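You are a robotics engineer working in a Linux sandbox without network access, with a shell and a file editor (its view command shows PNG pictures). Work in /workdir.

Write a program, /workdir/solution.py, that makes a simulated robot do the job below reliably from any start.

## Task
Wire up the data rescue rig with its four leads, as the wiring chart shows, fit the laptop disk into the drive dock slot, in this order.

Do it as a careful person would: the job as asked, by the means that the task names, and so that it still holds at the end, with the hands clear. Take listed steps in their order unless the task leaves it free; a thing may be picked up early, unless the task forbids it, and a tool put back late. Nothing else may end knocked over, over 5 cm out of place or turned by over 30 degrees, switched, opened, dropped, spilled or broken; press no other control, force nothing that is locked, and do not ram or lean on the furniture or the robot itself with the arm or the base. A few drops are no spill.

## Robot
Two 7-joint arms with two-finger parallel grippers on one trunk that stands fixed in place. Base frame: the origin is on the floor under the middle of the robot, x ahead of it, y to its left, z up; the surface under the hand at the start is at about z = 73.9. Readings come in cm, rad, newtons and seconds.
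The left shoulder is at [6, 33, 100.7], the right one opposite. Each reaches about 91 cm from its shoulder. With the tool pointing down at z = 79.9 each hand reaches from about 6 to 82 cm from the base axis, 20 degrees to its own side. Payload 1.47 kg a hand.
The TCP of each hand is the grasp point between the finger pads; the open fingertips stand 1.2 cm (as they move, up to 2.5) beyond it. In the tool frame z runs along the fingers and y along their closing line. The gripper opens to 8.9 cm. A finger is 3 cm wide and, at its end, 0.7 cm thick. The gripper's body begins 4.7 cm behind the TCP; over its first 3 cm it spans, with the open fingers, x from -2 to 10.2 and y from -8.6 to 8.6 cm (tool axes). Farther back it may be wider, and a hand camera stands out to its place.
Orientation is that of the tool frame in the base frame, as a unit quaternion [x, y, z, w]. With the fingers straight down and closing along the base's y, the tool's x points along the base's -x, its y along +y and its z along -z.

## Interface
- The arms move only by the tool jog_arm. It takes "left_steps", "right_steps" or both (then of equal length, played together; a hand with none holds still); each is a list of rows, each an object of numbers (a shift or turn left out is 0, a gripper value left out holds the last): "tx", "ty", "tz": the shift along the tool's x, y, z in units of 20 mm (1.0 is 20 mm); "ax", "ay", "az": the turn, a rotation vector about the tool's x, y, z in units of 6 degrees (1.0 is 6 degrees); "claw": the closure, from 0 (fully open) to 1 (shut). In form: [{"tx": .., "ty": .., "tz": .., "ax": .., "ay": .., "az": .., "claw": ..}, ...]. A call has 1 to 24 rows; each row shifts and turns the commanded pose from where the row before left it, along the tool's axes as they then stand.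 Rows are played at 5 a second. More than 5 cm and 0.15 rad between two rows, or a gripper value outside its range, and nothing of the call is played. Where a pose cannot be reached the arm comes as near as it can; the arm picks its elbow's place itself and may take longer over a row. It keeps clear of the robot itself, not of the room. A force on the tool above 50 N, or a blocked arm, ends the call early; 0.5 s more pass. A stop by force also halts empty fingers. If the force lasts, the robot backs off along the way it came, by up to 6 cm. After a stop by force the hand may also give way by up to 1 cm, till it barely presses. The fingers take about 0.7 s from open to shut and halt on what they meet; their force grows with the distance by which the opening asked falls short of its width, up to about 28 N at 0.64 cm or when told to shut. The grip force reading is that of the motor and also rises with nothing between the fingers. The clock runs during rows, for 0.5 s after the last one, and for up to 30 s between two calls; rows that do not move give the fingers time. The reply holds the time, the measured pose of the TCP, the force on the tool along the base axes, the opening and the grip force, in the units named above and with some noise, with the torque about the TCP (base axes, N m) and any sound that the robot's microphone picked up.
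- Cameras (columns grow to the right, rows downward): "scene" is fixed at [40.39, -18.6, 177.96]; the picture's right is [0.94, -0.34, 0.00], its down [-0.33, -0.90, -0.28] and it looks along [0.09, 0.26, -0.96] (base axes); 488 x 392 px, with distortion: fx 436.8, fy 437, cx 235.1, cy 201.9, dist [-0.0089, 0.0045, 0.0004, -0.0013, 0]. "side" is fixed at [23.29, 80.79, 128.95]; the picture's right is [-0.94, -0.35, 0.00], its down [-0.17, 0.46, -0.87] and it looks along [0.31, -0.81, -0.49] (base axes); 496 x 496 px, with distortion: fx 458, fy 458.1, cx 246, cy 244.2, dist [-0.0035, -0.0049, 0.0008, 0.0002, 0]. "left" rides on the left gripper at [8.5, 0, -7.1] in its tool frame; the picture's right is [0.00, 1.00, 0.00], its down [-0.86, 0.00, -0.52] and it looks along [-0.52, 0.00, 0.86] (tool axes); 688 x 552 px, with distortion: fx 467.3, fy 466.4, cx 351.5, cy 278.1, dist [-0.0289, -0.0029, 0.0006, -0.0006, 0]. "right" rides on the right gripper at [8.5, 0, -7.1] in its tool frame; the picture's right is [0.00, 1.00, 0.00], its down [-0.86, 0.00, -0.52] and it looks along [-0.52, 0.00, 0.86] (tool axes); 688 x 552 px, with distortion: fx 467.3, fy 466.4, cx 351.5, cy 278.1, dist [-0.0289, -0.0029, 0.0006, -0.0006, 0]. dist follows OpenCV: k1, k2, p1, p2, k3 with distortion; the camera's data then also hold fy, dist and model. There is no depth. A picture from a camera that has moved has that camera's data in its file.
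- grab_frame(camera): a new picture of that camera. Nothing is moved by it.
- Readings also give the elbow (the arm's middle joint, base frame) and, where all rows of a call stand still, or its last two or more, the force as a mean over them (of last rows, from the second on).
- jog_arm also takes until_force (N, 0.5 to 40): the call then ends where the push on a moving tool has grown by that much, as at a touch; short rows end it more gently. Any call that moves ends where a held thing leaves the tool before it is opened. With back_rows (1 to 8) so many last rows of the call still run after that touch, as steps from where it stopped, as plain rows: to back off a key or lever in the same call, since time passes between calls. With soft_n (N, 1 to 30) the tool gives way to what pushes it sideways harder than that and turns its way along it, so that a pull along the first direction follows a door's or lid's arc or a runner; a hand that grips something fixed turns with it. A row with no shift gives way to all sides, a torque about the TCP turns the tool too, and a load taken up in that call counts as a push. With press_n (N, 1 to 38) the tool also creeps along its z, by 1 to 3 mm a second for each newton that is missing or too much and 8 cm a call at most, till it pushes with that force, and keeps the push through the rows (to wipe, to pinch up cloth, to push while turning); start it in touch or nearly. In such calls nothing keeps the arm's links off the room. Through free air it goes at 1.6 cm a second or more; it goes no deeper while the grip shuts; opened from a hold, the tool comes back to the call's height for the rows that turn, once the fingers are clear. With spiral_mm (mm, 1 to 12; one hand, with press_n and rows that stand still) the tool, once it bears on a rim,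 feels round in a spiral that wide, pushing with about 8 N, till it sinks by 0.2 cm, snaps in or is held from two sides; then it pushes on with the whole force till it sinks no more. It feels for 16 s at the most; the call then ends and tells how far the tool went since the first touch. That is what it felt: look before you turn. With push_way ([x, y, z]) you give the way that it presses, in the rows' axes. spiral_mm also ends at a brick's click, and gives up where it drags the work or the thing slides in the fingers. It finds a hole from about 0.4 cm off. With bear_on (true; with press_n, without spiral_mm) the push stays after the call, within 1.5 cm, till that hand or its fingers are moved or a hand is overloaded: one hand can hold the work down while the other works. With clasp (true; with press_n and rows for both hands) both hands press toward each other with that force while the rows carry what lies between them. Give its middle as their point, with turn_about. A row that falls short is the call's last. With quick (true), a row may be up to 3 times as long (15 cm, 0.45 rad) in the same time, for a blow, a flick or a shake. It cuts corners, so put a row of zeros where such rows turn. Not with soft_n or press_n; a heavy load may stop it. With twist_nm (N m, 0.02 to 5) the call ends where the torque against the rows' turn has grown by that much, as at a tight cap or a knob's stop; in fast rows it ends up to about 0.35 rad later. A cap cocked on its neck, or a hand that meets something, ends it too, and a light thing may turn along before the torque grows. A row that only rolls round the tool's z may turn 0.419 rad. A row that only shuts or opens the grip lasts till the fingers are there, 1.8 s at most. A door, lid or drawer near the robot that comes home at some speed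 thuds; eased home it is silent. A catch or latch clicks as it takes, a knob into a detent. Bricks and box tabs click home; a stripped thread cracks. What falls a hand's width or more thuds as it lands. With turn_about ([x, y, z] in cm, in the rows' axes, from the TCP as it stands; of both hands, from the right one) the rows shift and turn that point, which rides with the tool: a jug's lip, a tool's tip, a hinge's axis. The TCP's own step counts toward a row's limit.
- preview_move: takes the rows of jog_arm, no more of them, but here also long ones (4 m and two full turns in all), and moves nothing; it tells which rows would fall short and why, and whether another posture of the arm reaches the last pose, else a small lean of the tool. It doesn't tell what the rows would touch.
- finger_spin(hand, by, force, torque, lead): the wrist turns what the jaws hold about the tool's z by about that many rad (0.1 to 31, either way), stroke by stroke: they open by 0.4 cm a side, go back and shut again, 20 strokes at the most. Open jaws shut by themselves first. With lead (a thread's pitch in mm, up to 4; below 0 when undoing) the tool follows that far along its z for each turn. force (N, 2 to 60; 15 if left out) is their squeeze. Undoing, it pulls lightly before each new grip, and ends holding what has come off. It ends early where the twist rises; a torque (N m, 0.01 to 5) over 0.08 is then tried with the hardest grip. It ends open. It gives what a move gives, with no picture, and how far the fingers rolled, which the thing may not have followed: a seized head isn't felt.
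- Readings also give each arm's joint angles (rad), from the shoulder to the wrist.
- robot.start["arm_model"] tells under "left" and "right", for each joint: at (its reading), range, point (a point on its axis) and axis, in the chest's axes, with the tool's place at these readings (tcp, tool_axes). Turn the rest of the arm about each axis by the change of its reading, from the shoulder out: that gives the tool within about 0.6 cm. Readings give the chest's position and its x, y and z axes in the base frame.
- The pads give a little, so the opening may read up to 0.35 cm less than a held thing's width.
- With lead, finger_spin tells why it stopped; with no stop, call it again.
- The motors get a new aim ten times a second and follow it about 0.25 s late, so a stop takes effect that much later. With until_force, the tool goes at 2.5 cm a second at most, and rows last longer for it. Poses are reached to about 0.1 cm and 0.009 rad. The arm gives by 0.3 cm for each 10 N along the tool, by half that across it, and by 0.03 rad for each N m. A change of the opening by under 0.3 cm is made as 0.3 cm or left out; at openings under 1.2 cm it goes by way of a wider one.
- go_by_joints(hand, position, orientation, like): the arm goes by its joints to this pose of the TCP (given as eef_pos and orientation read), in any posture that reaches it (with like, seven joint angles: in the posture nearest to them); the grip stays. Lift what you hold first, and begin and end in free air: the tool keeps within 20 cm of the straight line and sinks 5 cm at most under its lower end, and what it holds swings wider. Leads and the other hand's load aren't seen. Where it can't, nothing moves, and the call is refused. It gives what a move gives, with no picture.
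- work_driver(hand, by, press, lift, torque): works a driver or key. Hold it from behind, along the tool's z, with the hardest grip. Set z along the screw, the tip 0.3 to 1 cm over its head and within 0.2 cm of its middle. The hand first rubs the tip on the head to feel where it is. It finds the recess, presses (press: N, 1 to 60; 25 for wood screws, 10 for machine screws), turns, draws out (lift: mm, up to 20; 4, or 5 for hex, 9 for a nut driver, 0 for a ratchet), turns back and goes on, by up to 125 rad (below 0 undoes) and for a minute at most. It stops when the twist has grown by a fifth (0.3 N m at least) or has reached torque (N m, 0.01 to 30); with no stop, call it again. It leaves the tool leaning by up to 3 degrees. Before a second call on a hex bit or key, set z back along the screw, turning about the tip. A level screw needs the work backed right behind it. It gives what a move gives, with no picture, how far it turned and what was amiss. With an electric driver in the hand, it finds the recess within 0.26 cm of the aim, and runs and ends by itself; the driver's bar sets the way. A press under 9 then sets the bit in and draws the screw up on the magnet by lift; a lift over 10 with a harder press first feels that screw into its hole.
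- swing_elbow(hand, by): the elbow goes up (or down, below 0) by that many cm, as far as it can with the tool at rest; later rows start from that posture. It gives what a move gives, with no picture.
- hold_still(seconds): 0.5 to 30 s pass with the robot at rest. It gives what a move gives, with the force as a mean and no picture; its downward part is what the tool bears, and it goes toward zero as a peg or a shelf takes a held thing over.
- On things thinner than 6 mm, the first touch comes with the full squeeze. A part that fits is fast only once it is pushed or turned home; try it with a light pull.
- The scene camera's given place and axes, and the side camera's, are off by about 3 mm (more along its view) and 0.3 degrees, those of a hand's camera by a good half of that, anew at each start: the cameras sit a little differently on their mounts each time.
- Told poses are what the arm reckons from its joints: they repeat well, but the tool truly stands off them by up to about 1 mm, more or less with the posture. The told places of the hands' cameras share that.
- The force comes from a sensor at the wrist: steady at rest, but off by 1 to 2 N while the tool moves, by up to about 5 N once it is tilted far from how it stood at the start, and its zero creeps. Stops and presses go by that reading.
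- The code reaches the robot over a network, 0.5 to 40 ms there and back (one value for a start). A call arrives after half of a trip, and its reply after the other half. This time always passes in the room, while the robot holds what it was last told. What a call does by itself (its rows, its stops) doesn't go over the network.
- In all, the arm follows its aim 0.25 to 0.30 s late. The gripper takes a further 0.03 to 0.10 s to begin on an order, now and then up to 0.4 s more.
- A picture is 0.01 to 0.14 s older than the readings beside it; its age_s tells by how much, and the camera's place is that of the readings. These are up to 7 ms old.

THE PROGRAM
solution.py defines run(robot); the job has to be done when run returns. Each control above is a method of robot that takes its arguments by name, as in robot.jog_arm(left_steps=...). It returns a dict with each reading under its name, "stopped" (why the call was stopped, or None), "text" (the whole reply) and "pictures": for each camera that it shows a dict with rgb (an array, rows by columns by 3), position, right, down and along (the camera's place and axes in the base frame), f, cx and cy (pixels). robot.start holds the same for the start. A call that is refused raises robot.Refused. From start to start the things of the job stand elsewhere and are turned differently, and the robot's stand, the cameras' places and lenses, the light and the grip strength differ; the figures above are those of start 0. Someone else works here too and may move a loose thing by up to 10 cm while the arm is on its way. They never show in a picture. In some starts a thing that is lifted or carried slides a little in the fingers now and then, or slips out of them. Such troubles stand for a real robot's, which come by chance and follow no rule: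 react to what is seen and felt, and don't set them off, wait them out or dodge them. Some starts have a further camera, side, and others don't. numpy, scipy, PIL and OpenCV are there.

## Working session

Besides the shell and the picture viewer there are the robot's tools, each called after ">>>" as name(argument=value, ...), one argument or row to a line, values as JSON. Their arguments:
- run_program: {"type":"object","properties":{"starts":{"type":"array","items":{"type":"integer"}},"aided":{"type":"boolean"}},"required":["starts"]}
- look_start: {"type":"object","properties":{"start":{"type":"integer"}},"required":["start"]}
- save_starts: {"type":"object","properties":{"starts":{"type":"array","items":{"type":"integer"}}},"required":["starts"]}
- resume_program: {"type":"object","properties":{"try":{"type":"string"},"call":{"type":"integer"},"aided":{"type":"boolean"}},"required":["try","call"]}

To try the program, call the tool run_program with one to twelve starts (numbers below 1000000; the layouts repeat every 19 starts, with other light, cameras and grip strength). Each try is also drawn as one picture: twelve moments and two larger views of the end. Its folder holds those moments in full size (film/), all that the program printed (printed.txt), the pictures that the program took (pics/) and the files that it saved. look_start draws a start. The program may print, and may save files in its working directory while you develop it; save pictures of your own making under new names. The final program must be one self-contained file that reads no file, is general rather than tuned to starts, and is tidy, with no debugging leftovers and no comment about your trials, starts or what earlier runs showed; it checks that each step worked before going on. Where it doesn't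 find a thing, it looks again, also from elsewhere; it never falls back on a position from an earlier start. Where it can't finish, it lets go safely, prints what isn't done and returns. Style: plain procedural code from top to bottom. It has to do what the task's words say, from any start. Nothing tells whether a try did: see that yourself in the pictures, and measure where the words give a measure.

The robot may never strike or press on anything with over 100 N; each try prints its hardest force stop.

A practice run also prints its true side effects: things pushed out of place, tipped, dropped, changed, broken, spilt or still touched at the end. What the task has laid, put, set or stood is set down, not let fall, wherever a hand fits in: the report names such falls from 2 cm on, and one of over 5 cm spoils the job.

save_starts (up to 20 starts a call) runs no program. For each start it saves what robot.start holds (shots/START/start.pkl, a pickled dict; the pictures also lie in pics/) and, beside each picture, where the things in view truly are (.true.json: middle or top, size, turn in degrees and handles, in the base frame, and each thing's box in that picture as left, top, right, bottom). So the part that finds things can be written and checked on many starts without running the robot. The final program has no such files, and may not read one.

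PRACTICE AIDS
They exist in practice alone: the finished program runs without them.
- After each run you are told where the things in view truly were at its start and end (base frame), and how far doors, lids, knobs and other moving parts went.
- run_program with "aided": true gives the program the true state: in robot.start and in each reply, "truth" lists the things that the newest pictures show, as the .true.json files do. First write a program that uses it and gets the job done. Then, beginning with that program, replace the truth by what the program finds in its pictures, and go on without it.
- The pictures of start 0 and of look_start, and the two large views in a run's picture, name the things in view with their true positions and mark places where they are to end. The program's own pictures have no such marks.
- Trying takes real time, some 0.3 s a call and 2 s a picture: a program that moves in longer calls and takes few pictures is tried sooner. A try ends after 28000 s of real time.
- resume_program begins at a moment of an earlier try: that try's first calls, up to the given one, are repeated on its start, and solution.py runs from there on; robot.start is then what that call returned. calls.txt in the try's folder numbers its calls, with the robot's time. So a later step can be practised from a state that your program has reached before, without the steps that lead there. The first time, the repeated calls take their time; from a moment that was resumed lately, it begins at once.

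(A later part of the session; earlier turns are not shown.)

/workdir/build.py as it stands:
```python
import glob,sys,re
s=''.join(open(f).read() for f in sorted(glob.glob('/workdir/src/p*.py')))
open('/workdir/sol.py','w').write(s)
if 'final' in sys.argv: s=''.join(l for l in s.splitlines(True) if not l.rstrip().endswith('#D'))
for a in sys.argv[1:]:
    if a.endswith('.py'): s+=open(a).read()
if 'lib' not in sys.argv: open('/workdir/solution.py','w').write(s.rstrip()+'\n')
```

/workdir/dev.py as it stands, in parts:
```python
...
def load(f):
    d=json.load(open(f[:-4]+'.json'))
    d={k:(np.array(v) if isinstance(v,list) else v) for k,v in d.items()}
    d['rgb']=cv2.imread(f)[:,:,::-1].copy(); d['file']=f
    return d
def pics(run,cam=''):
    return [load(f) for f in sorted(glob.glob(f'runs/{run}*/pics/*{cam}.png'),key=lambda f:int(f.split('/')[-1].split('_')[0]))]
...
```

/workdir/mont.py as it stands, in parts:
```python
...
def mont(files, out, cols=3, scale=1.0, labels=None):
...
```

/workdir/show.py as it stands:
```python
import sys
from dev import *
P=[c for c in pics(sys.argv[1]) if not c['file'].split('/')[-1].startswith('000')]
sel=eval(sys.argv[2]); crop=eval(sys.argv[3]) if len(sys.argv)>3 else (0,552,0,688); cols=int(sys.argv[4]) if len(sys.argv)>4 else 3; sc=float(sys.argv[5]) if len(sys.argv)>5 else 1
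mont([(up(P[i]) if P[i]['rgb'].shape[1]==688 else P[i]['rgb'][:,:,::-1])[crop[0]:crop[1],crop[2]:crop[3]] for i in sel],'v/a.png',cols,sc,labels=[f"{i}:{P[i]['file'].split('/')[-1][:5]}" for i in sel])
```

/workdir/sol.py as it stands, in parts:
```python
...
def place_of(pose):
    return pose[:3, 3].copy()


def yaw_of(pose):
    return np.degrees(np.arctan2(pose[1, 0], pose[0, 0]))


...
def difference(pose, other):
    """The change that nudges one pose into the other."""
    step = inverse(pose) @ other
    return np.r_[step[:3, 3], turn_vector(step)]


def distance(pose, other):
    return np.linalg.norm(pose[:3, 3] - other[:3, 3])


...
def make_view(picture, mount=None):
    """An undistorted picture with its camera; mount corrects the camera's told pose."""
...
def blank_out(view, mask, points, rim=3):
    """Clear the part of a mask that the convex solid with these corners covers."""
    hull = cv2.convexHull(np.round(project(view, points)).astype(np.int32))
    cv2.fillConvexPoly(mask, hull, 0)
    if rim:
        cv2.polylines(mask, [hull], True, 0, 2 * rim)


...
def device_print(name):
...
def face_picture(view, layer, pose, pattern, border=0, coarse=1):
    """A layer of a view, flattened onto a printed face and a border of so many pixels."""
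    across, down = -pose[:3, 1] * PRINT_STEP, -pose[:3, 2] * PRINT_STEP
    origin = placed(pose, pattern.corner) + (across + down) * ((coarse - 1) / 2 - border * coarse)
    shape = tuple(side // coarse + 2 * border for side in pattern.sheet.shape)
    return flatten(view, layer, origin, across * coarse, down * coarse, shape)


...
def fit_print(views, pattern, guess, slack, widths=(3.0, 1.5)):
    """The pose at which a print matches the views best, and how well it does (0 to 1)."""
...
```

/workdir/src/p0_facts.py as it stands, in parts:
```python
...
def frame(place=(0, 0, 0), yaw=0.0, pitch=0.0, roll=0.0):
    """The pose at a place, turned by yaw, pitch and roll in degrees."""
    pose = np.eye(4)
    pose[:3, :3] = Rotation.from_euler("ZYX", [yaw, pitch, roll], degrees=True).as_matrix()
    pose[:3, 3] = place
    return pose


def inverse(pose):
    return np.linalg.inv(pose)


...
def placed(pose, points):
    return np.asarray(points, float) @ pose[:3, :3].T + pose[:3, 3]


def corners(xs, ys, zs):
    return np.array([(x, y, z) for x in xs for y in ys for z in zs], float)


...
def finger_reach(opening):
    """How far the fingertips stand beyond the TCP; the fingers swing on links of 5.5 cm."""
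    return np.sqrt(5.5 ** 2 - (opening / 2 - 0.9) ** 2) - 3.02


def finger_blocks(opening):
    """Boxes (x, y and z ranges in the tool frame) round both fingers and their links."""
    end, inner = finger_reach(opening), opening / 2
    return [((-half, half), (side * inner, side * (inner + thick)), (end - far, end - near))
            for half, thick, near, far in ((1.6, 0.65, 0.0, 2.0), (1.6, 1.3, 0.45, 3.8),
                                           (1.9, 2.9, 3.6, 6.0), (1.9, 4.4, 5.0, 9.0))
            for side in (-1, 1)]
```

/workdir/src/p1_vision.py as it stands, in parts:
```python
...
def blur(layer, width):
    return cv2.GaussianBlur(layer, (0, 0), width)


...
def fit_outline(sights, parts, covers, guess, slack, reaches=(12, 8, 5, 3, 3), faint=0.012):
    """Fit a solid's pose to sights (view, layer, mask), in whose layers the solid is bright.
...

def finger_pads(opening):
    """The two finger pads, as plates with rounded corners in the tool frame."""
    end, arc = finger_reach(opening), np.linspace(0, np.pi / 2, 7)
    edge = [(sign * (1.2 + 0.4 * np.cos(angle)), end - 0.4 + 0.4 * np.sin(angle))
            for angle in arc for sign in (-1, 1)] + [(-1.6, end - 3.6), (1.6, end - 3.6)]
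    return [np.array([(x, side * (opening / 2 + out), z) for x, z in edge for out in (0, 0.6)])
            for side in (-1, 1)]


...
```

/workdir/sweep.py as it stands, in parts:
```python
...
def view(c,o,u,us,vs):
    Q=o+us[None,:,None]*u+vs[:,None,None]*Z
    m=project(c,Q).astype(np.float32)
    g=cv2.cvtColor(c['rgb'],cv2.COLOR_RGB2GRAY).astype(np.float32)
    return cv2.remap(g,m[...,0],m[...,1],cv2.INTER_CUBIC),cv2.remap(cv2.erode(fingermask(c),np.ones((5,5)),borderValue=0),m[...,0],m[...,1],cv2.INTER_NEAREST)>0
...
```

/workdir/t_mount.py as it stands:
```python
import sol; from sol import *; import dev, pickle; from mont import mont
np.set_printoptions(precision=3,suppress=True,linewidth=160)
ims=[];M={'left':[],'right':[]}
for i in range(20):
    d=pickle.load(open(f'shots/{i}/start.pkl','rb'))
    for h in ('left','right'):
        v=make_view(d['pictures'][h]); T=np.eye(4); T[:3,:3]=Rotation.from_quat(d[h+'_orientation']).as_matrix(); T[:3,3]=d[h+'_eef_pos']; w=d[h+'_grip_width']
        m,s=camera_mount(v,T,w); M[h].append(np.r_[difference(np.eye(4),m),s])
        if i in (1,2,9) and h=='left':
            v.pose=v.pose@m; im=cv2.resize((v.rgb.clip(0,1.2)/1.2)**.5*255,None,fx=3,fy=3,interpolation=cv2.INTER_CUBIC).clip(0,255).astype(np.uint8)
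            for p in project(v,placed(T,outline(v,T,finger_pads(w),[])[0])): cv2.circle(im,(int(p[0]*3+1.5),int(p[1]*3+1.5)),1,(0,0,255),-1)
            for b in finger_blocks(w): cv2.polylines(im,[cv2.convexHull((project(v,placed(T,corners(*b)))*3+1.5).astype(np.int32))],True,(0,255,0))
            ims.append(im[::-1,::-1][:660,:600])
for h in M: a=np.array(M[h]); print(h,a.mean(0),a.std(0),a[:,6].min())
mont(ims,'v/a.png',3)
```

View /workdir/v/a.png

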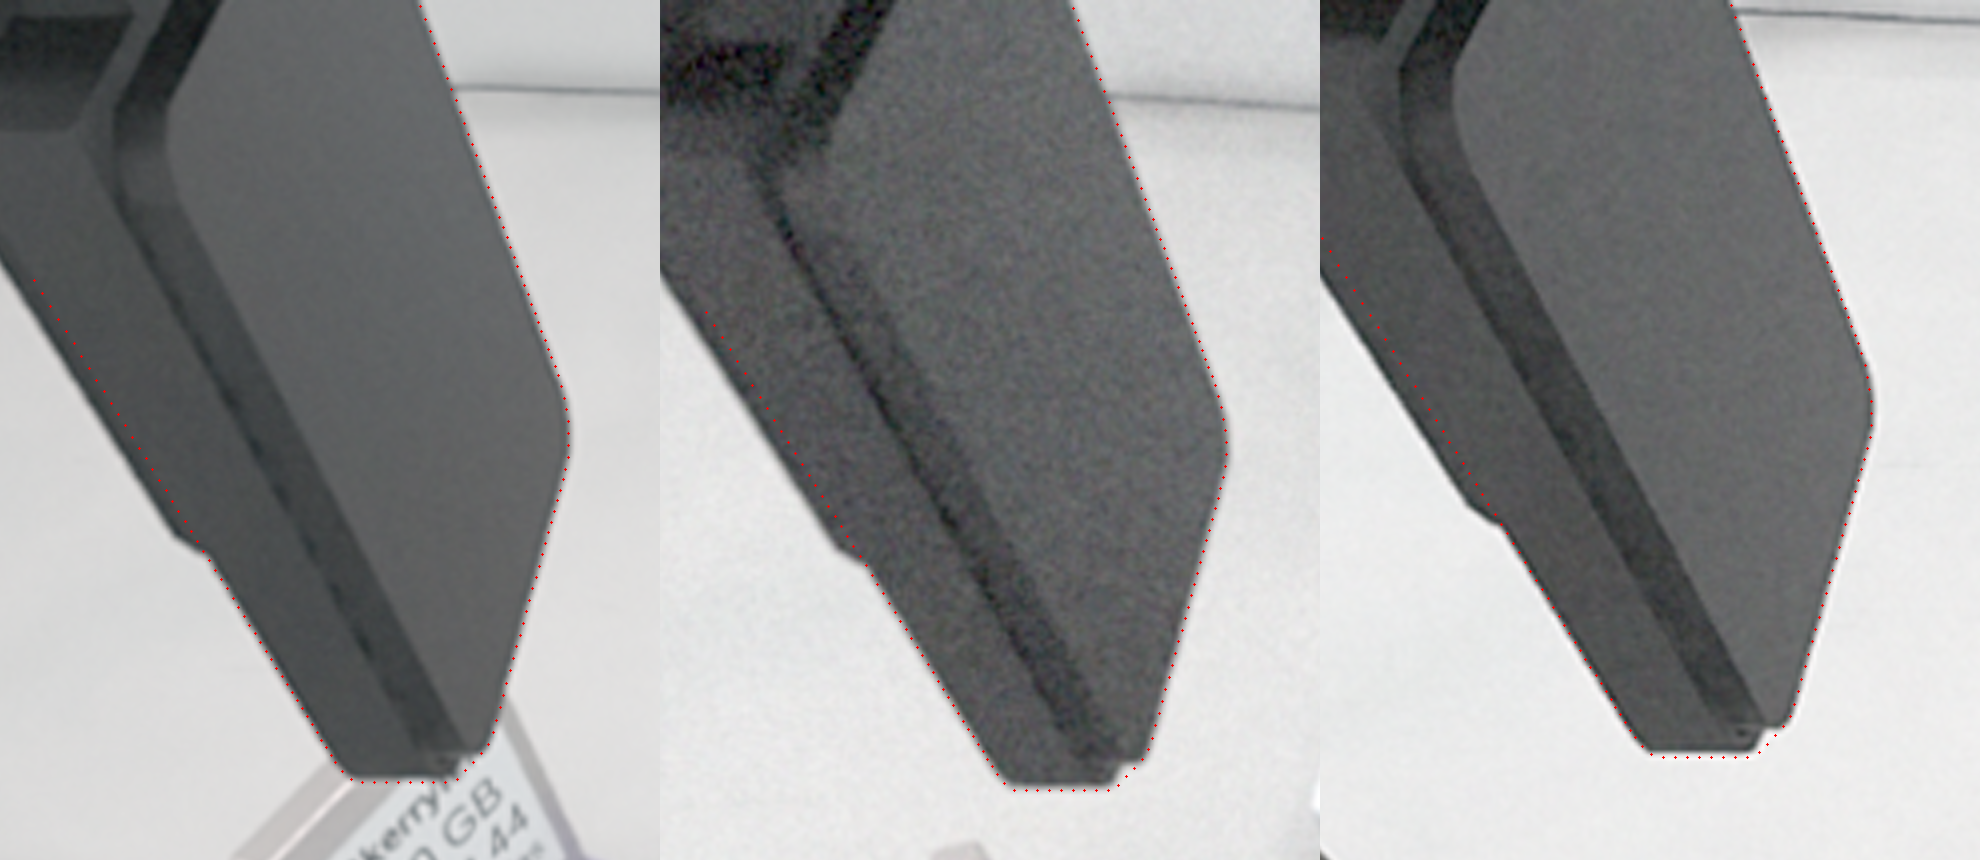

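```bash
cd /workdir && python - <<'E'
s=open('src/p1_vision.py').read()
i=s.index('def finger_pads'); 
s=s[:i]+'''def finger_plates(opening):
    """The rubber pad and the plate of both fingers, with round corners, in the tool frame."""
    arc = np.linspace(0, np.pi / 2, 7)
    plates = []
    for half, short, faces in ((1.5, 0.1, (0.0, 0.2)), (1.6, 0.0, (0.15, 0.64))):
        end = finger_reach(opening) - short
        edge = [(sign * (half - 0.4 + 0.4 * np.cos(angle)), end - 0.4 + 0.4 * np.sin(angle))
                for angle in arc for sign in (-1, 1)] + [(-half, end - 3.6), (half, end - 3.6)]
        plates += [np.array([(x, side * (opening / 2 + out), z) for x, z in edge for out in faces])
                   for side in (-1, 1)]
    return plates


def camera_mount(view, tool, opening):
    """The correction of a hand camera's told pose that puts the fingertips where it sees them."""
    covers = [corners(*block) for block in finger_blocks(opening)[4:]]
    to_camera = inverse(view.pose) @ tool
    plates, covers = ([placed(to_camera, solid) for solid in solids]
                      for solids in (finger_plates(opening), covers))
    pose, share = fit_outline([(view, blur(-view.grey, 0.8), np.ones_like(view.open))], plates,
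                              covers, view.pose, [0.3, 0.3, 0.4, 0.002, 0.002, 0.005],
                              reaches=(22, 14, 8, 5, 3, 3), faint=0.04)
    return inverse(pose) @ view.pose, share


'''
open('src/p1_vision.py','w').write(s)
s=open('src/p0_facts.py').read()
s=s.replace('''((1.6, 0.65, 0.0, 2.0), (1.6, 1.3, 0.45, 3.8),
                                           (1.9, 2.9, 3.6, 6.0), (1.9, 4.4, 5.0, 9.0))''','''((1.6, 0.65, 0.0, 2.0), (0.8, 1.3, 0.45, 3.8),
                                           (1.7, 0.8, 1.6, 3.8), (1.9, 2.9, 3.6, 6.0),
                                           (1.9, 4.4, 5.0, 9.0))''')
open('src/p0_facts.py','w').write(s)
E
sed -i 's/finger_pads/finger_plates/' t_mount.py; python build.py lib && python t_mount.py; cat ba.py | head -80; cat runs/004*/calls.txt | head -60
```

```text
left [-0.087  0.049 -0.001 -0.     0.    -0.     0.811] [0.098 0.111 0.154 0.    0.    0.003 0.092] 0.6337209302325582
right [ 0.011  0.059  0.095 -0.     0.    -0.     0.718] [0.122 0.094 0.18  0.    0.    0.002 0.158] 0.36470588235294116
from dev import *
from kin import rot
from scipy.optimize import least_squares
np.set_printoptions(precision=3,suppress=True,linewidth=160)
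src=open('sweep.py').read(); exec(src[src.index('Z=np'):src.index('devs=')])
P4=pics('004')[4:]
P=P4+[c for c in pics('002')[4:17] if 'side' not in c['file']]+pics('003')[4:]
res=pickle.load(open('planes.pkl','rb'))
pts=dict(power=[(-1.4,6.35),(1.9,6.35),(.3,4.58),(-3.1,1.4),(0,1.4),(3.7,1.4)],dock=[(-3.9,6.35),(3.5,6.35),(-2.8,4.58),(2.8,4.58),(-3.3,1.4),(0,1.4),(3.3,1.4)],
 comp=[(-8.8,6.5),(-3,6.5),(3,6.5),(9.7,6.5),(-7.36,4.72),(-2.18,4.7),(3,4.7),(8.2,4.72),(-5.2,1.6),(0,1.6),(6,1.6)],server=[(-1.8,6.5),(1.5,6.5),(-.1,4.75),(-3.6,1.6),(0,1.6),(3.3,1.6)],monitor=[(-.7,6.5),(1.2,6.5),(.23,4.7),(-4.3,1.6),(0,1.6),(4.8,1.5)])
X=[];obs=[];names=[]
for n,((o,u),idx) in res.items():
    for (a,b) in pts[n]:
        p=o+a*u+b*Z; s=np.arange(-.75,.751,.025); sv=np.arange(.6,-.601,-.025); S=np.arange(-1.35,1.351,.025); SV=np.arange(1.2,-1.201,-.025)
        cand=[(np.linalg.norm(P[i]['position']-p),i) for i in idx if view(P[i],p,u,s,sv)[1].all()]
        if not cand: continue
        ref=view(P[min(cand)[1]],p,u,s,sv)[0]
        for i,c in enumerate(P):
            d=p-c['position']
            if d@c['along']<0.6*np.linalg.norm(d) or np.linalg.norm(d)>34 or d[0]<.45*np.linalg.norm(d): continue
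            im,m=view(c,p,u,S,SV)
            r=cv2.matchTemplate(im,ref,cv2.TM_CCOEFF_NORMED); _,v,_,(x,y)=cv2.minMaxLoc(r)
            if v<.85 or not(0<x<r.shape[1]-1 and 0<y<r.shape[0]-1) or not m[y:y+len(sv),x:x+len(s)].all(): continue
            dx=(r[y,x-1]-r[y,x+1])/2/(r[y,x-1]+r[y,x+1]-2*v); dy=(r[y-1,x]-r[y+1,x])/2/(r[y-1,x]+r[y+1,x]-2*v)
            obs.append((i,len(X),project(c,p+u*(x+dx-24)*.025-Z*(y+dy-24)*.025)))
        X.append(p);names.append((n,a,b))
X=np.array(X); used=sorted({o[0] for o in obs}); print(len(obs),len(used))
def adj(c,m):
    A=np.stack([c['right'],c['down'],c['along']],1); B=A@rot(m[3:6])
    return dict(c,position=c['position']+A@m[:3],right=B[:,0],down=B[:,1],along=B[:,2])
by={i:(np.array([o[1] for o in obs if o[0]==i]),np.array([o[2] for o in obs if o[0]==i])) for i in used}
def f(v,sp,sr):
    Y=X+v[12:12+X.size].reshape(-1,3); E=v[12+X.size:].reshape(-1,6); out=[]
    for k,i in enumerate(used):
        m=(v[:6] if 'left' in P[i]['file'] else v[6:12])+E[k]
        out.append((project(adj(P[i],m),Y[by[i][0]])-by[i][1]).ravel()/.2)
    return np.concatenate(out+[(E/np.repeat([sp,sr],3)).ravel(),v[:12]/np.tile(np.repeat([.3,.005],3),2)])
r=least_squares(f,np.zeros(12+X.size+6*len(used)),args=(.03,.0005),loss='soft_l1',x_scale='jac',max_nfev=25)
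v=r.x; print('L',v[:3],np.degrees(v[3:6]),'R',v[6:9],np.degrees(v[9:12]),'rms px',.2*np.sqrt(np.mean(r.fun[:2*len(obs)]**2)))
E=v[12+X.size:].reshape(-1,6); print('per-pic',E[:,:3].std(0),np.degrees(E[:,3:].std(0)))
Y=X+v[12:12+X.size].reshape(-1,3)
planes={}
for n in res:
    k=[j for j,m in enumerate(names) if m[0]==n]; b=np.polyfit(Y[k,1],Y[k,0],1); planes[n]=b
    print(n,'yaw',-np.degrees(np.arctan(b[0])).round(2),'flat',np.std(np.polyval(b,Y[k,1])-Y[k,0]).round(3),[Y[j] for j in k if 4<names[j][2]<5])
pickle.dump(dict(L=v[:6],R=v[6:12],planes=planes,cams={P[i]['file']:{k:w for k,w in adj(P[i],(v[:6] if 'left' in P[i]['file'] else v[6:12])+E[j]).items() if k!='rgb'} for j,i in enumerate(used)}),open('ba.pkl','wb'))
1 1.5 s go_by_joints
2 4.6 s go_by_joints
3 5.7 s go_by_joints
4 5.7 s grab_frame
5 7.0 s go_by_joints
6 7.1 s grab_frame
7 8.3 s go_by_joints
8 8.3 s grab_frame
9 9.8 s go_by_joints
10 9.9 s grab_frame
11 11.1 s go_by_joints
12 11.1 s grab_frame
13 12.5 s go_by_joints
14 12.5 s grab_frame
15 13.8 s go_by_joints
16 13.8 s grab_frame
17 15.2 s go_by_joints
18 15.2 s grab_frame
19 16.8 s go_by_joints
20 16.8 s grab_frame
21 17.9 s go_by_joints
22 17.9 s grab_frame
23 18.9 s go_by_joints
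24 18.9 s grab_frame
25 20.1 s go_by_joints
26 20.2 s grab_frame
27 20.9 s jog_arm
28 21.7 s jog_arm
29 22.4 s jog_arm
30 23.2 s jog_arm
31 24.0 s jog_arm
32 24.7 s jog_arm
33 25.5 s jog_arm
34 26.2 s jog_arm
35 27.0 s jog_arm
36 27.8 s jog_arm
37 28.5 s jog_arm
38 29.3 s jog_arm
39 30.0 s jog_arm
40 30.8 s jog_arm
41 31.6 s jog_arm
42 32.3 s jog_arm
43 33.1 s jog_arm
44 33.8 s jog_arm
45 34.6 s jog_arm
46 35.4 s jog_arm
47 38.9 s go_by_joints
48 40.9 s go_by_joints
49 40.9 s grab_frame
50 41.9 s go_by_joints
51 41.9 s grab_frame
52 43.3 s go_by_joints
53 43.3 s grab_frame
54 44.4 s go_by_joints
55 44.4 s grab_frame
56 45.6 s go_by_joints
57 45.6 s grab_frame
58 46.7 s go_by_joints
59 46.7 s grab_frame
60 48.7 s go_by_joints
```

```bash
cd /workdir && cat > t_print.py <<'E'
import sol; from sol import *; import dev, pickle, time; from mont import mont
from scipy.optimize import minimize
np.set_printoptions(precision=3,suppress=True,linewidth=160)
B=pickle.load(open('ba.pkl','rb')); print(B['L'],B['R'])
d=pickle.load(open('shots/0/start.pkl','rb')); mount={}
for h in ('left','right'):
    v=make_view(d['pictures'][h]); T=np.eye(4); T[:3,:3]=Rotation.from_quat(d[h+'_orientation']).as_matrix(); T[:3,3]=d[h+'_eef_pos']
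    mount[h],s=camera_mount(v,T,d[h+'_grip_width']); print(h,difference(np.eye(4),mount[h]),s); mount[h+'T']=inverse(v.pose)@T
V=[]
for c in dev.pics('004')[4:]:
    h='left' if 'left' in c['file'] else 'right'
    v=make_view(c); T=v.pose@mount[h+'T']; v.pose=v.pose@mount[h]; v.file=c['file']
    for b in finger_blocks(8.88): blank_out(v,v.open,placed(T,corners(*b)))
    V.append(v)
G={'POWER UNIT':frame((61.67,37.0,73.9),.9),'DRIVE DOCK':frame((61.98,22.97,73.9),1.4),'RESCUE COMPUTER':frame((62.27,2.32,73.9),1.4),'BACKUP SERVER':frame((62.77,-17.2,73.9),1.5),'SMALL MONITOR':frame((63.28,-32.24,73.9),2.5)}
ims=[]
for n,g in G.items():
    p=device_print(n); t=time.time()
    vs=[v for v in V if distance(v.pose,g)<30 and (face_picture(v,v.open*255,g,p)==255).mean()>.6]
    P,s=fit_print(vs,p,g,[1,1,1,0,0,.1]); print(n,len(vs),place_of(P),round(yaw_of(P),2),round(s,3),round(time.time()-t,1))
    for v in vs:
        Q,s=fit_print([v],p,g,[1,1,1,0,0,.1]); print('    ',v.file[-13:],place_of(Q),round(yaw_of(Q),2),round(s,3),round(distance(v.pose,g)))
    v=min(vs,key=lambda v:distance(v.pose,g)); f=face_picture(v,v.grey,P,p); f=(f-f.min())/(f.max()-f.min())
    ims.append(cv2.resize((np.vstack([np.dstack([f,f,f]),np.dstack([f,f,(p.sheet-p.sheet.min())/np.ptp(p.sheet)])])*255).astype(np.uint8),None,fx=2,fy=2))
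    G[n]=(P,vs)
pickle.dump(G,open('v/G.pkl','wb'))
mont(ims,'v/a.png',2)
E
python t_print.py
```

```text
[-0.004 -0.009 -0.015  0.    -0.     0.   ] [-0.004  0.006  0.013 -0.    -0.    -0.002]
left [-0.099 -0.059  0.21  -0.     0.    -0.   ] 0.9181286549707602
right [ 0.116  0.047  0.501  0.     0.    -0.   ] 0.4823529411764706
POWER UNIT 3 [61.7   36.843 73.87 ] 1.34 0.797 0.3
     /005_left.png [61.65  36.862 73.916] 1.24 0.823 28
     /007_left.png [61.689 36.829 73.905] 1.32 0.821 18
     /009_left.png [61.707 36.834 73.838] 1.43 0.817 28
DRIVE DOCK 4 [62.012 22.867 73.886] 1.32 0.87 0.3
     /014_left.png [61.973 22.87  73.92 ] 1.3 0.889 28
     /016_left.png [62.    22.874 73.899] 1.31 0.895 19
     /018_left.png [62.026 22.846 73.899] 1.36 0.893 28
     /020_left.png [62.022 22.889 73.846] 1.36 0.899 19
RESCUE COMPUTER 7 [62.593  2.364 73.809] 1.5 0.727 1.1
     /023_left.png [62.562  2.375 73.864] 1.45 0.788 30
     /027_left.png [62.611  2.33  73.819] 1.42 0.792 28
     /029_left.png [62.54   2.345 73.883] 1.79 0.809 19
     056_right.png [62.609  2.38  73.779] 1.47 0.784 28
     058_right.png [62.525  2.324 73.831] 1.76 0.809 19
     060_right.png [62.67   2.394 73.69 ] 1.43 0.811 28
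     065_right.png [62.815  2.416 73.641] 1.41 0.804 29
BACKUP SERVER 3 [ 63.111 -17.092  73.794] 1.33 0.848 0.2
     069_right.png [ 63.116 -17.112  73.767] 1.34 0.894 29
     074_right.png [ 63.174 -17.1    73.785] 1.29 0.884 28
     076_right.png [ 63.134 -17.069  73.751] 1.26 0.915 19
SMALL MONITOR 3 [ 63.678 -32.121  73.739] 1.6 0.83 0.3
     079_right.png [ 63.727 -32.152  73.722] 1.59 0.88 29
     083_right.png [ 63.736 -32.143  73.692] 1.49 0.866 29
     085_right.png [ 63.685 -32.08   73.7  ] 1.49 0.901 19
```

View /workdir/v/a.png

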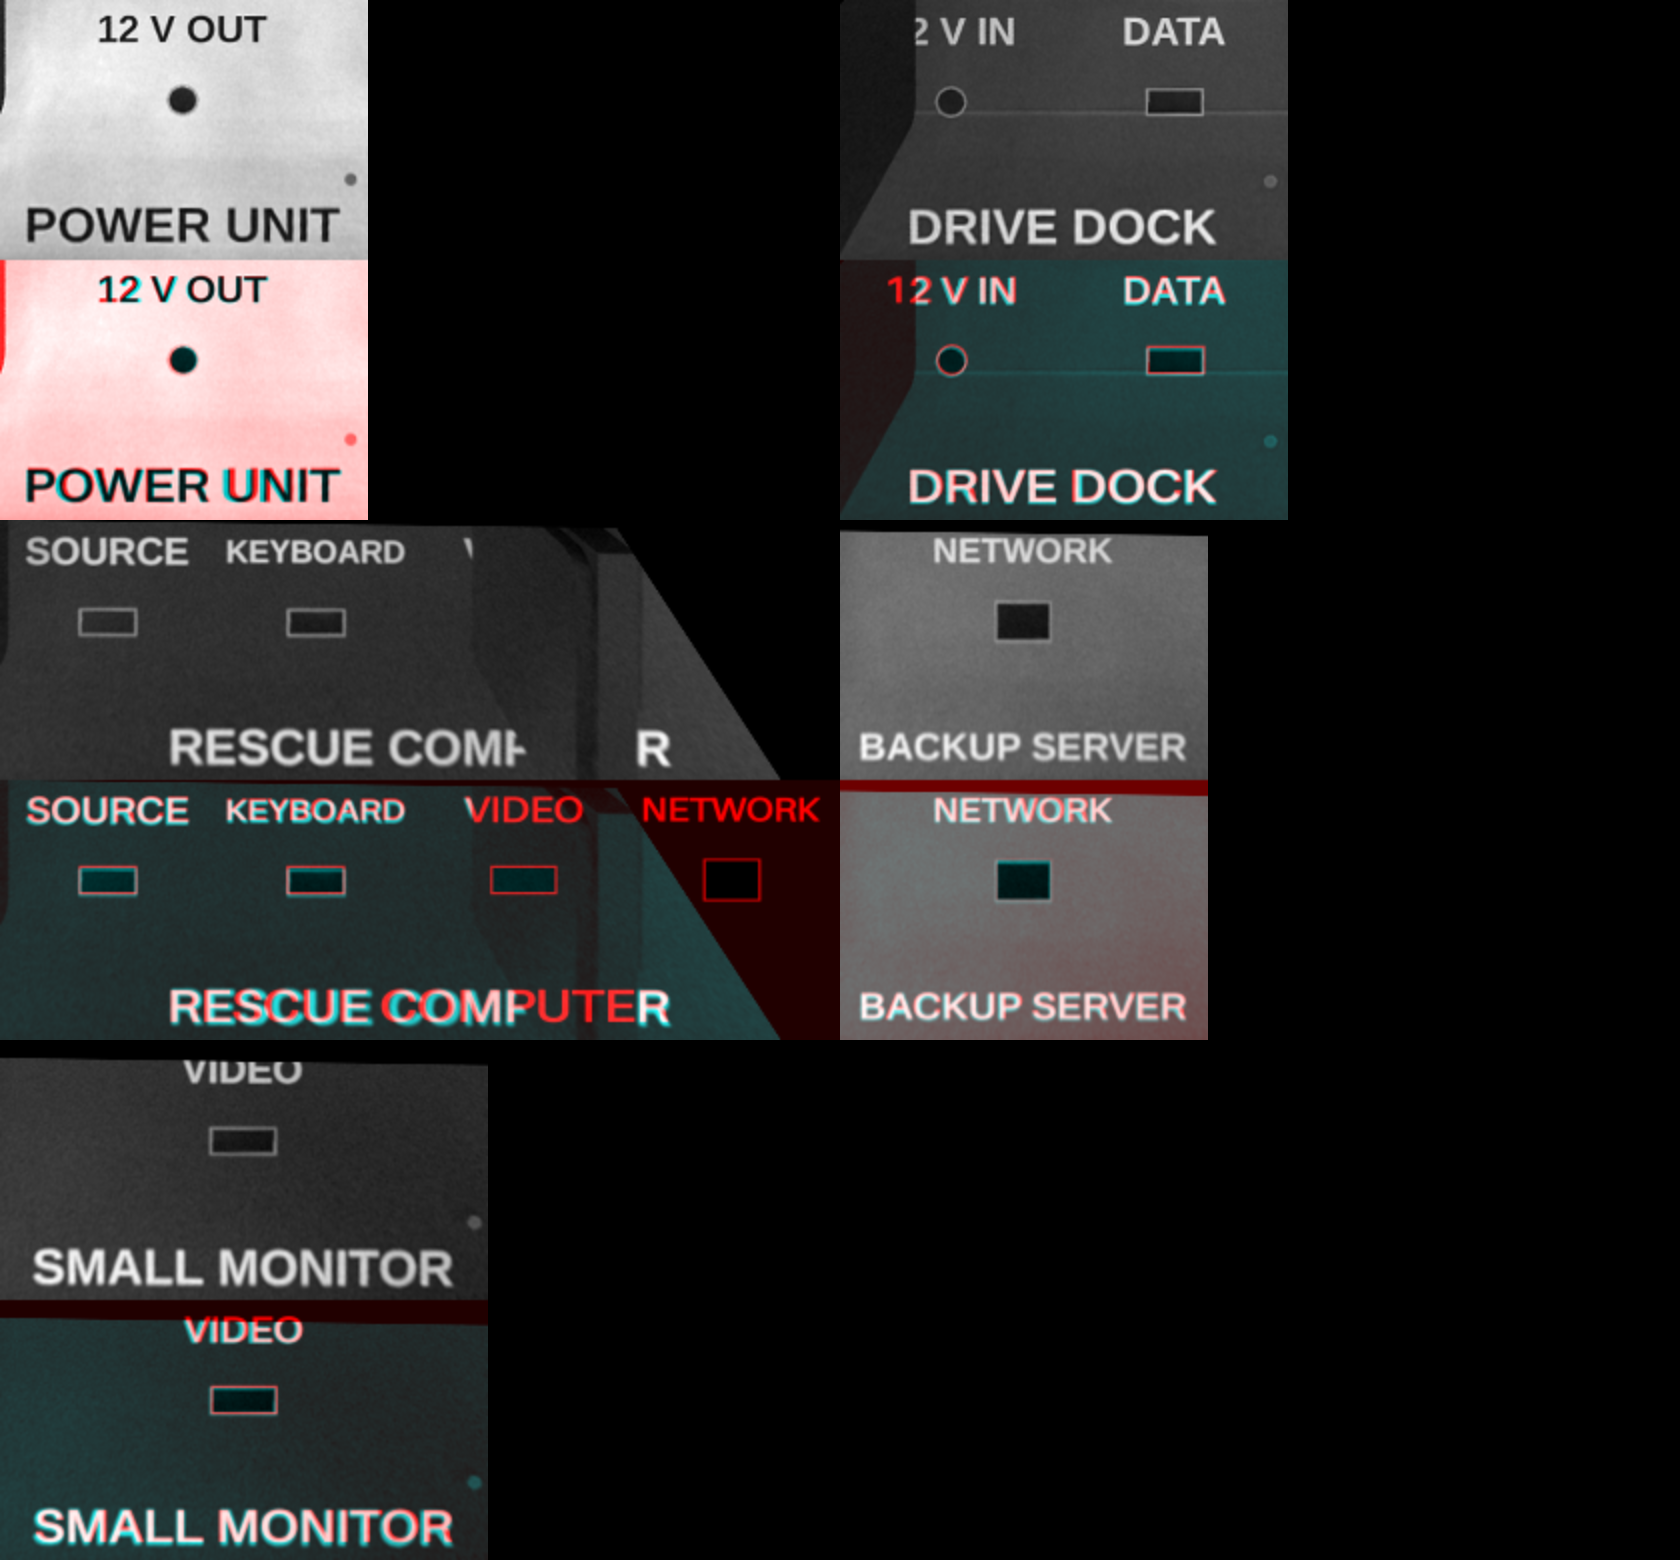

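```bash
cd /workdir && sed 's/  */ /g' runs/006*/printed.txt | cut -c1-170 | head -90
```

```text
gbj left [ 42. 30. 100.] err [-0.06 -0.01 0.01] [ 0.11 0.11 -0.23] q [-2.11 0.58 2.36 2.31 -0.41 1.29 -2.68] dq [ 0.11 0.06 -0.07 -0.01 -0.07 0.04 0.06] None 3.7
gbj right [53.57 -8. 82.35] err [ 0.01 -0.04 -0.01] [-0.06 0.25 0.04] q [ 0.48 0.4 0. 1.95 -0. 0.79 -2.22] dq [ 0.02 0. -0.02 -0. 0.02 0.01 -0.01] None 1.5
grip 76.31 1.59 28.0 [0.0, 0.2, 0.2] [53.54, -8.03, 76.38]
gbj right [ 57.42 -17.34 80.18] err [-0.03 0.07 0.02] [ 0.23 0. -0.12] q [ 0.3 0.44 0. 1.96 -0. 0.74 -2.87] dq [ 0. -0. -0. 0. 0.01 -0. -0. ] None 1.5
P 0 0 0 0.33 0.04 -0.03 F[-0.3 0. 0. ] | 0.49 0.11 0.00 F[-2.1 1.7 0.9] | 0.66 0.13 0.00 F[-5.5 1.2 2.5]
P 0.1 0 0 0.32 0.01 0.00 F[-0.1 -0.2 0.2] | 0.56 0.02 0.01 F[-1.1 1.1 0.8] | 0.68 0.04 0.00 F[-4.9 0.4 2.2]
P -0.1 0 0 0.29 -0.02 -0.01 F[-0.2 0. -0.1] | 0.29 0.02 -0.13 F[-6.5 -0.5 2. ] | 0.29 0.04 -0.17 F[-11.2 -1.4 3.4]
P 0.2 0 0 0.32 -0.04 -0.04 F[-0.2 0.1 0.1] | 0.52 -0.03 0.00 F[-2.5 -0.6 1.8] | 0.67 -0.03 0.01 F[-5.8 -1.2 2.8]
P -0.2 0 0 0.29 -0.00 -0.07 F[-1.1 0. -0.2] | 0.30 0.01 -0.06 F[-8.1 -0.7 2.6] | 0.30 0.05 -0.21 F[-13.8 -1.1 4.2]
P 0.3 0 0 0.35 -0.06 -0.05 F[-0.1 0. 0. ] | 0.53 -0.12 0.00 F[-3.6 -1.7 2.1] | 0.73 -0.13 -0.01 F[-6.8 -2.8 3.4]
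P -0.3 0 0 0.30 0.03 -0.07 F[-1.8 0.2 -0.7] | 0.30 0.03 -0.05 F[-8.4 -0.7 2.2] | 0.32 0.03 -0.04 F[-15. -1.5 4.6]
P 0 0.1 0 0.35 0.06 -0.05 F[-2. 1.1 0.5] | 0.54 0.12 -0.07 F[-3.3 1.5 0.4] | 0.73 0.13 -0.10 F[-6.1 1.4 1.2]
P 0 -0.1 0 0.29 -0.00 0.01 F[-2.4 -0.3 0.3] | 0.53 0.14 0.11 F[-3.1 0.7 1.8] | 0.81 0.13 0.10 F[-4. 0.7 2.4]
P 0 0.2 0 0.34 0.06 -0.03 F[-2. 0.9 0.2] | 0.48 0.11 -0.15 F[-2.2 1.7 -0.8] | 0.72 0.11 -0.16 F[-5. 1.4 0.3]
P 0 -0.2 0 0.35 0.06 -0.03 F[-2.5 0.8 0.8] | 0.36 0.06 -0.01 F[-8. -0.6 3.9] | 0.37 0.05 0.00 F[-15.5 -1.7 7.4]
P 0 0.3 0 0.39 0.06 -0.04 F[-1.3 0.9 -0.1] | 0.47 0.08 -0.22 F[-2.4 2.1 -1.9] | 0.72 0.13 -0.22 F[-5.2 2.1 -0.9]
P 0 -0.3 0 0.29 -0.03 -0.05 F[-2.5 -0.5 0. ] | 0.30 -0.00 -0.07 F[-7. -0.6 1.4] | 0.31 0.01 -0.08 F[-13.9 -1.5 4.3]
P 0 0 5 0.38 0.10 -0.04 F[-0.8 1.2 0. ] | 0.56 0.12 0.07 F[-3.9 2.2 1. ] | 0.66 0.09 0.08 F[-7.3 1.5 2.7]
P 0 0 -5 0.34 0.04 -0.05 F[-0.1 0.3 0.1] | 0.52 0.11 0.04 F[-2.7 1.3 0.7] | 0.67 0.11 0.04 F[-6.7 0.7 2.7]
move right [ 60.52 -17.26 80.18] err [-0.06 0.12 0.03] [ 0.11 0. -0.01] F [-3.2, 1.3, 1.4] w 1.59 None 121.6
move right [ 60.77 -17.25 80.18] err [-0.16 0.12 0.04] [ 0.23 0.12 -0.01] F [-4.8, 1.4, 2.3] w 1.59 None 122.3
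move right [ 61.02 -17.25 80.18] err [-0.14 0.12 0.05] [ 0.23 0.23 -0.01] F [-6.1, 1.2, 2.9] w 1.59 None 123.1
move right [ 61.27 -17.24 80.18] err [-0.35 0.11 0.05] [ 0.22 0.35 -0.01] F [-9.2, 1.1, 3.6] w 1.59 None 123.9
move right [ 61.52 -17.23 80.18] err [-0.44 0.1 0.05] [-0.12 0.57 0.1 ] F [-11.3, 0.4, 4.7] w 1.59 None 124.6
move right [ 61.77 -17.23 80.18] err [-0.64 0.1 0.06] [-0.12 0.69 0.22] F [-16.2, 0.1, 7.0] w 1.59 None 125.4
move right [ 62.02 -17.22 80.18] err [-0.61 0.1 0.06] [-0.12 0.69 0.22] F [-15.2, 0.1, 6.4] w 1.59 None 126.1
 >> ['heard: snap']
move right [ 62.27 -17.21 80.18] err [-0.84 0.11 0.04] [-0.12 0.23 -0.12] F [-21.6, -1.0, 7.4] w 1.59 None 126.9
move right [ 62.52 -17.21 80.18] err [-1.08 0.11 0.03] [-0.11 -0. -0.24] F [-30.2, -2.8, 12.8] w 1.59 None 127.7
move right [ 61.44 -17.1 80.21] err [ 0. -0.01 0. ] [-0.11 -0.23 -0.12] F [-4.3, 0.5, 1.8] w 1.59 None 128.4
move right [ 59.44 -17.15 88.21] err [-0. -0.03 0. ] [-0.11 -0.23 -0.01] F [-0.1, 0.2, -0.1] w 2.61 None 130.6
gbj right [ 47.61 -25.96 82.35] err [-0.04 0.01 -0.04] [-0.24 0.09 -0.13] q [-1.16 0.35 1.33 2.38 -0.52 0.74 -2.76] dq [-0. 0.01 0. 0. -0.01 0. 0.01] None 2.4
grip 76.29 2.07 28.0 [0.0, 0.3, 0.3] [47.66, -26.02, 76.45]
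gbj right [ 57.93 -32.45 80.4 ] err [ 0.08 -0.01 -0.01] [ 0.23 -0.11 -0.01] q [-0.62 0.49 0.67 2.02 -0.43 0.78 -2.88] dq [-0. 0. -0. 0. 0. -0. -0.] None 1.4
P 0 0 0 0.19 0.02 -0.07 F[-2.8 -0.2 1. ] | 0.20 0.02 -0.05 F[-9.9 -0.3 3. ] | 0.21 0.02 -0.05 F[-14.3 -0.7 4.7]
P 0.1 0 0 0.23 0.04 -0.01 F[-2.7 0.4 1. ] | 0.34 0.06 -0.02 F[-7. 0.1 3. ] | 0.43 0.07 -0.01 F[-11. 0.2 4.6]
P -0.1 0 0 0.18 0.03 -0.07 F[-3.5 -0.5 1. ] | 0.19 0.03 -0.06 F[-7.6 -0.3 1.9] | 0.20 0.03 -0.06 F[-14.8 -0.7 4.9]
P 0.2 0 0 0.23 0.07 -0.04 F[-1.8 0. 0.1] | 0.39 0.05 -0.04 F[-6. 0.1 1.6] | 0.46 0.04 -0.02 F[-10.3 -0.3 3.6]
P -0.2 0 0 0.20 0.05 0.02 F[-2.7 -0.1 -0.1] | 0.20 0.06 -0.06 F[-8. -0.2 2.2] | 0.22 0.07 -0.07 F[-15.8 -1.6 4.8]
P 0.3 0 0 0.24 0.08 -0.03 F[-3.2 0.1 0.4] | 0.25 0.08 -0.09 F[-7.3 -0.1 1.2] | 0.27 0.08 -0.09 F[-15.2 -0.6 4.9]
P -0.3 0 0 0.19 0.04 -0.04 F[-2. 0.4 0. ] | 0.21 0.04 -0.03 F[-8.1 0.1 1.5] | 0.22 0.05 -0.09 F[-15.4 -0.2 4.4]
P 0 0.1 0 0.20 0.01 0.01 F[-3. -0.4 0.9] | 0.21 0.04 -0.04 F[-7.7 -0.3 2.3] | 0.21 0.06 -0.04 F[-14.7 -0.6 5.2]
P 0 -0.1 0 0.21 0.07 0.05 F[-2.8 0.5 1.3] | 0.27 0.13 0.07 F[-7.3 0.5 3.1] | 0.41 0.15 0.07 F[-9.4 1.1 4. ]
P 0 0.2 0 0.20 0.09 0.09 F[-0.8 -0.3 -0.2] | 0.21 0.10 0.04 F[-7.8 -0.4 2.3] | 0.42 0.16 -0.16 F[-6.8 1.1 -0.5]
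P 0 -0.2 0 0.24 0.09 0.02 F[-0.1 0. -0.1] | 0.27 0.11 0.00 F[-4.8 0.8 1.8] | 0.28 0.12 0.02 F[-12.9 0.5 5.3]
P 0 0.3 0 0.21 0.06 0.06 F[-1. -0.1 -0.2] | 0.22 0.07 0.02 F[-6. -0.5 1.7] | 0.45 0.17 -0.22 F[-4.9 1.3 -2.5]
P 0 -0.3 0 0.19 0.06 0.08 F[-0.1 0. 0. ] | 0.21 0.04 0.05 F[-5.2 -0.3 1.6] | 0.21 0.04 -0.02 F[-12.6 -0.6 4. ]
P 0 0 5 0.20 0.01 0.05 F[-0.1 0. -0.1] | 0.27 0.11 0.07 F[-5.1 -0.2 2.2] | 0.41 0.17 0.05 F[-8.2 0.3 3.4]
P 0 0 -5 0.19 0.11 0.01 F[-0.1 0.2 0.1] | 0.25 0.10 0.03 F[-3.7 0.5 2.3] | 0.42 0.14 0.05 F[-7.4 0.7 3.4]
move right [ 61.03 -32.33 80.4 ] err [-0.28 0.14 0.01] [-0.23 0.11 0.11] F [-1.5, 1.3, -3.3] w 2.07 None 262.0
move right [ 61.28 -32.32 80.4 ] err [-0.49 0.14 0. ] [-0.24 0.34 0.11] F [-8.1, 1.3, 3.0] w 2.07 None 262.8
move right [ 61.53 -32.31 80.4 ] err [-0.62 0.19 0.04] [-0.24 0.45 0.11] F [-12.1, 1.1, 5.1] w 2.07 None 263.5
move right [ 61.78 -32.3 80.4 ] err [-0.75 0.15 0.04] [-0.24 0.68 0.22] F [-15.1, 1.3, 6.2] w 2.07 None 264.3
move right [ 62.03 -32.29 80.4 ] err [-0.86 0.18 0.05] [-0.25 0.8 0.22] F [-18.3, 0.7, 7.5] w 2.07 None 265.0
move right [ 62.28 -32.28 80.4 ] err [-1.1 0.16 0.05] [-0.25 1.14 0.22] F [-23.2, 0.7, 9.9] w 2.07 None 265.8
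move right [ 62.53 -32.27 80.4 ] err [-0.99 0.17 0.02] [-0.25 0.91 0.11] F [-20.8, 0.8, 8.1] w 2.07 None 266.6
 >> ['heard: snap']
move right [ 62.78 -32.26 80.4 ] err [-1.23 0.17 0.03] [-0.37 1.25 -0.01] F [-26.9, -0.2, 11.0] w 2.07 None 267.3
move right [ 63.03 -32.25 80.4 ] err [-1.36 0.16 -0.08] [-0.49 1.59 -0.01] F [-30.1, 0.1, 10.4] w 2.13 None 268.1
move right [ 61.67 -32.09 80.32] err [-0.03 0.02 -0.05] [-0.23 0.11 -0.24] F [2.4, 0.7, -4.0] w 2.13 None 268.9
move right [ 59.67 -32.17 88.32] err [-0.26 0.04 -0.03] [-0.23 0.11 -0.24] F [-0.5, 0.5, -0.6] w 3.09 None 271.4
gbj left [42.27 37.79 89.3 ] err [-0.07 -0.04 -0.04] [ 0.07 -0.28 0.09] q [ 0.03 -0.29 -0. 2.6 -0.48 0.81 -1.46] dq [ 0. -0. 0. 0. -0. -0. 0.01] None 3.3
move left [43. 40.7 83.3] err [ 0.04 -0.02 -0.08] [ 0.09 -0.12 0.12] F [0.1, 0.6, 0.4] w 8.88 None 276.1
6.99 28.1 [-0.3, 0.5, 0.6]
move left [43. 40.7 83.8] err [-0.02 -0.01 -0.09] [ 0.09 -0.12 0.12] F [-0.2, 0.6, -0.9] w 6.99 None 278.6
move left [43. 40.7 84.3] err [-0.02 -0.01 -0.1 ] [ 0. -0.19 0.11] F [-0.3, 0.8, -0.8] w 6.99 None 279.4
move left [43. 40.7 85.3] err [-0.04 0.03 -0.03] [ 0. -0.19 0.11] F [-0.3, 0.7, -0.8] w 6.99 None 280.1
move left [43. 40.7 87.3] err [-0.02 0.02 -0.05] [ 0. -0.19 0.11] F [-0.3, 0.7, -0.7] w 6.99 None 281.1
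move left [43. 40.7 92.3] err [-0.05 -0.07 -0.01] [ 0. -0.19 0.11] F [-0.2, 0.6, -0.6] w 6.99 None 282.7
gbj left [67.4 23. 92. ] err [ 0.04 -0.04 0. ] [ 0.1 -0.03 0.11] q [-0.06 0.34 0.25 1.86 -0.26 0.61 -2.76] dq [-0.02 0. 0.03 -0. -0.02 0.01 0.02] None 2.1
move left [67.4 23. 90. ] err [ 0. 0.03 -0.03] [0.08 0.08 0.23] F [0.1, -0.6, -0.7] w 6.99 None 286.2
move left [67.4 23. 89.7] err [0.02 0.04 0.01] [0.08 0.08 0.23] F [0.0, -0.5, -0.6] w 6.99 None 286.9
move left [67.4 23. 89.4] err [0.01 0.04 0. ] [0.08 0.08 0.23] F [0.0, -0.5, -0.7] w 6.99 None 287.7
move left [67.4 23. 89.1] err [-0.01 -0.02 0.02] [0.08 0.08 0.23] F [-0.4, -0.5, -1.0] w 6.99 None 288.5
move left [67.4 23. 88.8] err [ 0.03 -0.04 0.05] [0.08 0.08 0.23] F [-0.2, -0.5, -1.0] w 6.99 None 289.2
move left [67.4 23. 88.5] err [ 0.03 -0.06 0.05] [ 0.08 -0.03 0.23] F [0.1, -0.7, -0.7] w 6.99 None 290.0
move left [67.4 23. 88.2] err [-0.07 -0.04 -0.03] [0.08 0.08 0.23] F [-0.2, -0.5, -0.8] w 6.99 None 290.7
move left [67.4 23. 87.9] err [ 0. -0.02 -0.06] [0.08 0.08 0.23] F [-0.2, -0.6, -0.8] w 6.99 None 291.5
move left [67.4 23. 87.6] err [-0.02 0.01 -0.01] [0.08 0.08 0.23] F [-0.1, -0.5, -0.9] w 6.99 None 292.3
move left [67.4 23. 87.3] err [0.02 0. 0.04] [0.08 0.08 0.23] F [-0.2, -0.5, -0.9] w 6.99 None 293.0
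move left [67.4 23. 87. ] err [ 0.02 -0.02 -0.01] [ 0.08 -0.03 0.23] F [-0.1, -0.4, -0.9] w 6.99 None 293.8
move left [67.4 23. 86.7] err [ 0.02 -0.01 0.23] [-0.03 -0.04 0.21] F [-0.4, -0.1, 1.9] w 6.99 None 294.5
move left [67.4 23. 86.4] err [0.04 0. 0.53] [-0.03 -0.04 0.21] F [-2.6, 0.5, 6.5] w 6.99 None 295.3
move left [67.4 23. 86.1] err [0.04 0. 0.82] [-0.03 -0.04 0.21] F [-5.4, 1.1, 10.5] w 6.99 None 296.1
move left [67.4 23. 85.8] err [ 0.09 -0.01 1.1 ] [-0.03 -0.17 0.21] F [-6.8, 1.7, 14.4] w 6.99 None 296.8
move left [67.49 22.99 86.9 ] err [ 0.01 -0.01 0. ] [-0.05 -0.04 0.32] F [0.1, -0.2, 0.6] w 6.99 None 297.6
move left [64.4 23. 93. ] err [0.03 0.01 0.02] [ 0.05 -0.04 -0.24] F [-0.3, -0.4, 0.5] w 8.88 None 299.9
```

```bash
cd /workdir && python show.py 005 "[0,1,3,4,5,7,8,9,11,12,13,15]" "(0,420,94,594)" 4 0.9; python - <<'E'
import pickle,numpy as np
d=pickle.load(open('/workdir/shots/0/start.pkl','rb'))
for h in ('left','right'): print(h,{k:np.round(v,2).tolist() for k,v in d['arm_model'][h].items() if k in('at','range')})
print(d['pictures']['left'].keys())
E
```

```text
left {'at': [0.52, -0.45, -0.2, 2.06, -0.09, 1.53, -2.8], 'range': [[-3.05, 3.05], [-2.02, 2.06], [-3.05, 3.05], [-0.05, 3.16], [-3.05, 3.05], [-1.66, 3.11], [-3.05, 3.05]]}
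right {'at': [0.75, -0.23, -0.08, 1.89, -0.02, 1.48, -2.46], 'range': [[-3.05, 3.05], [-2.02, 2.06], [-3.05, 3.05], [-0.05, 3.16], [-3.05, 3.05], [-1.66, 3.11], [-3.05, 3.05]]}
dict_keys(['position', 'right', 'down', 'along', 'f', 'cx', 'cy', 'fy', 'dist', 'model', 'age_s', 'rgb'])
```

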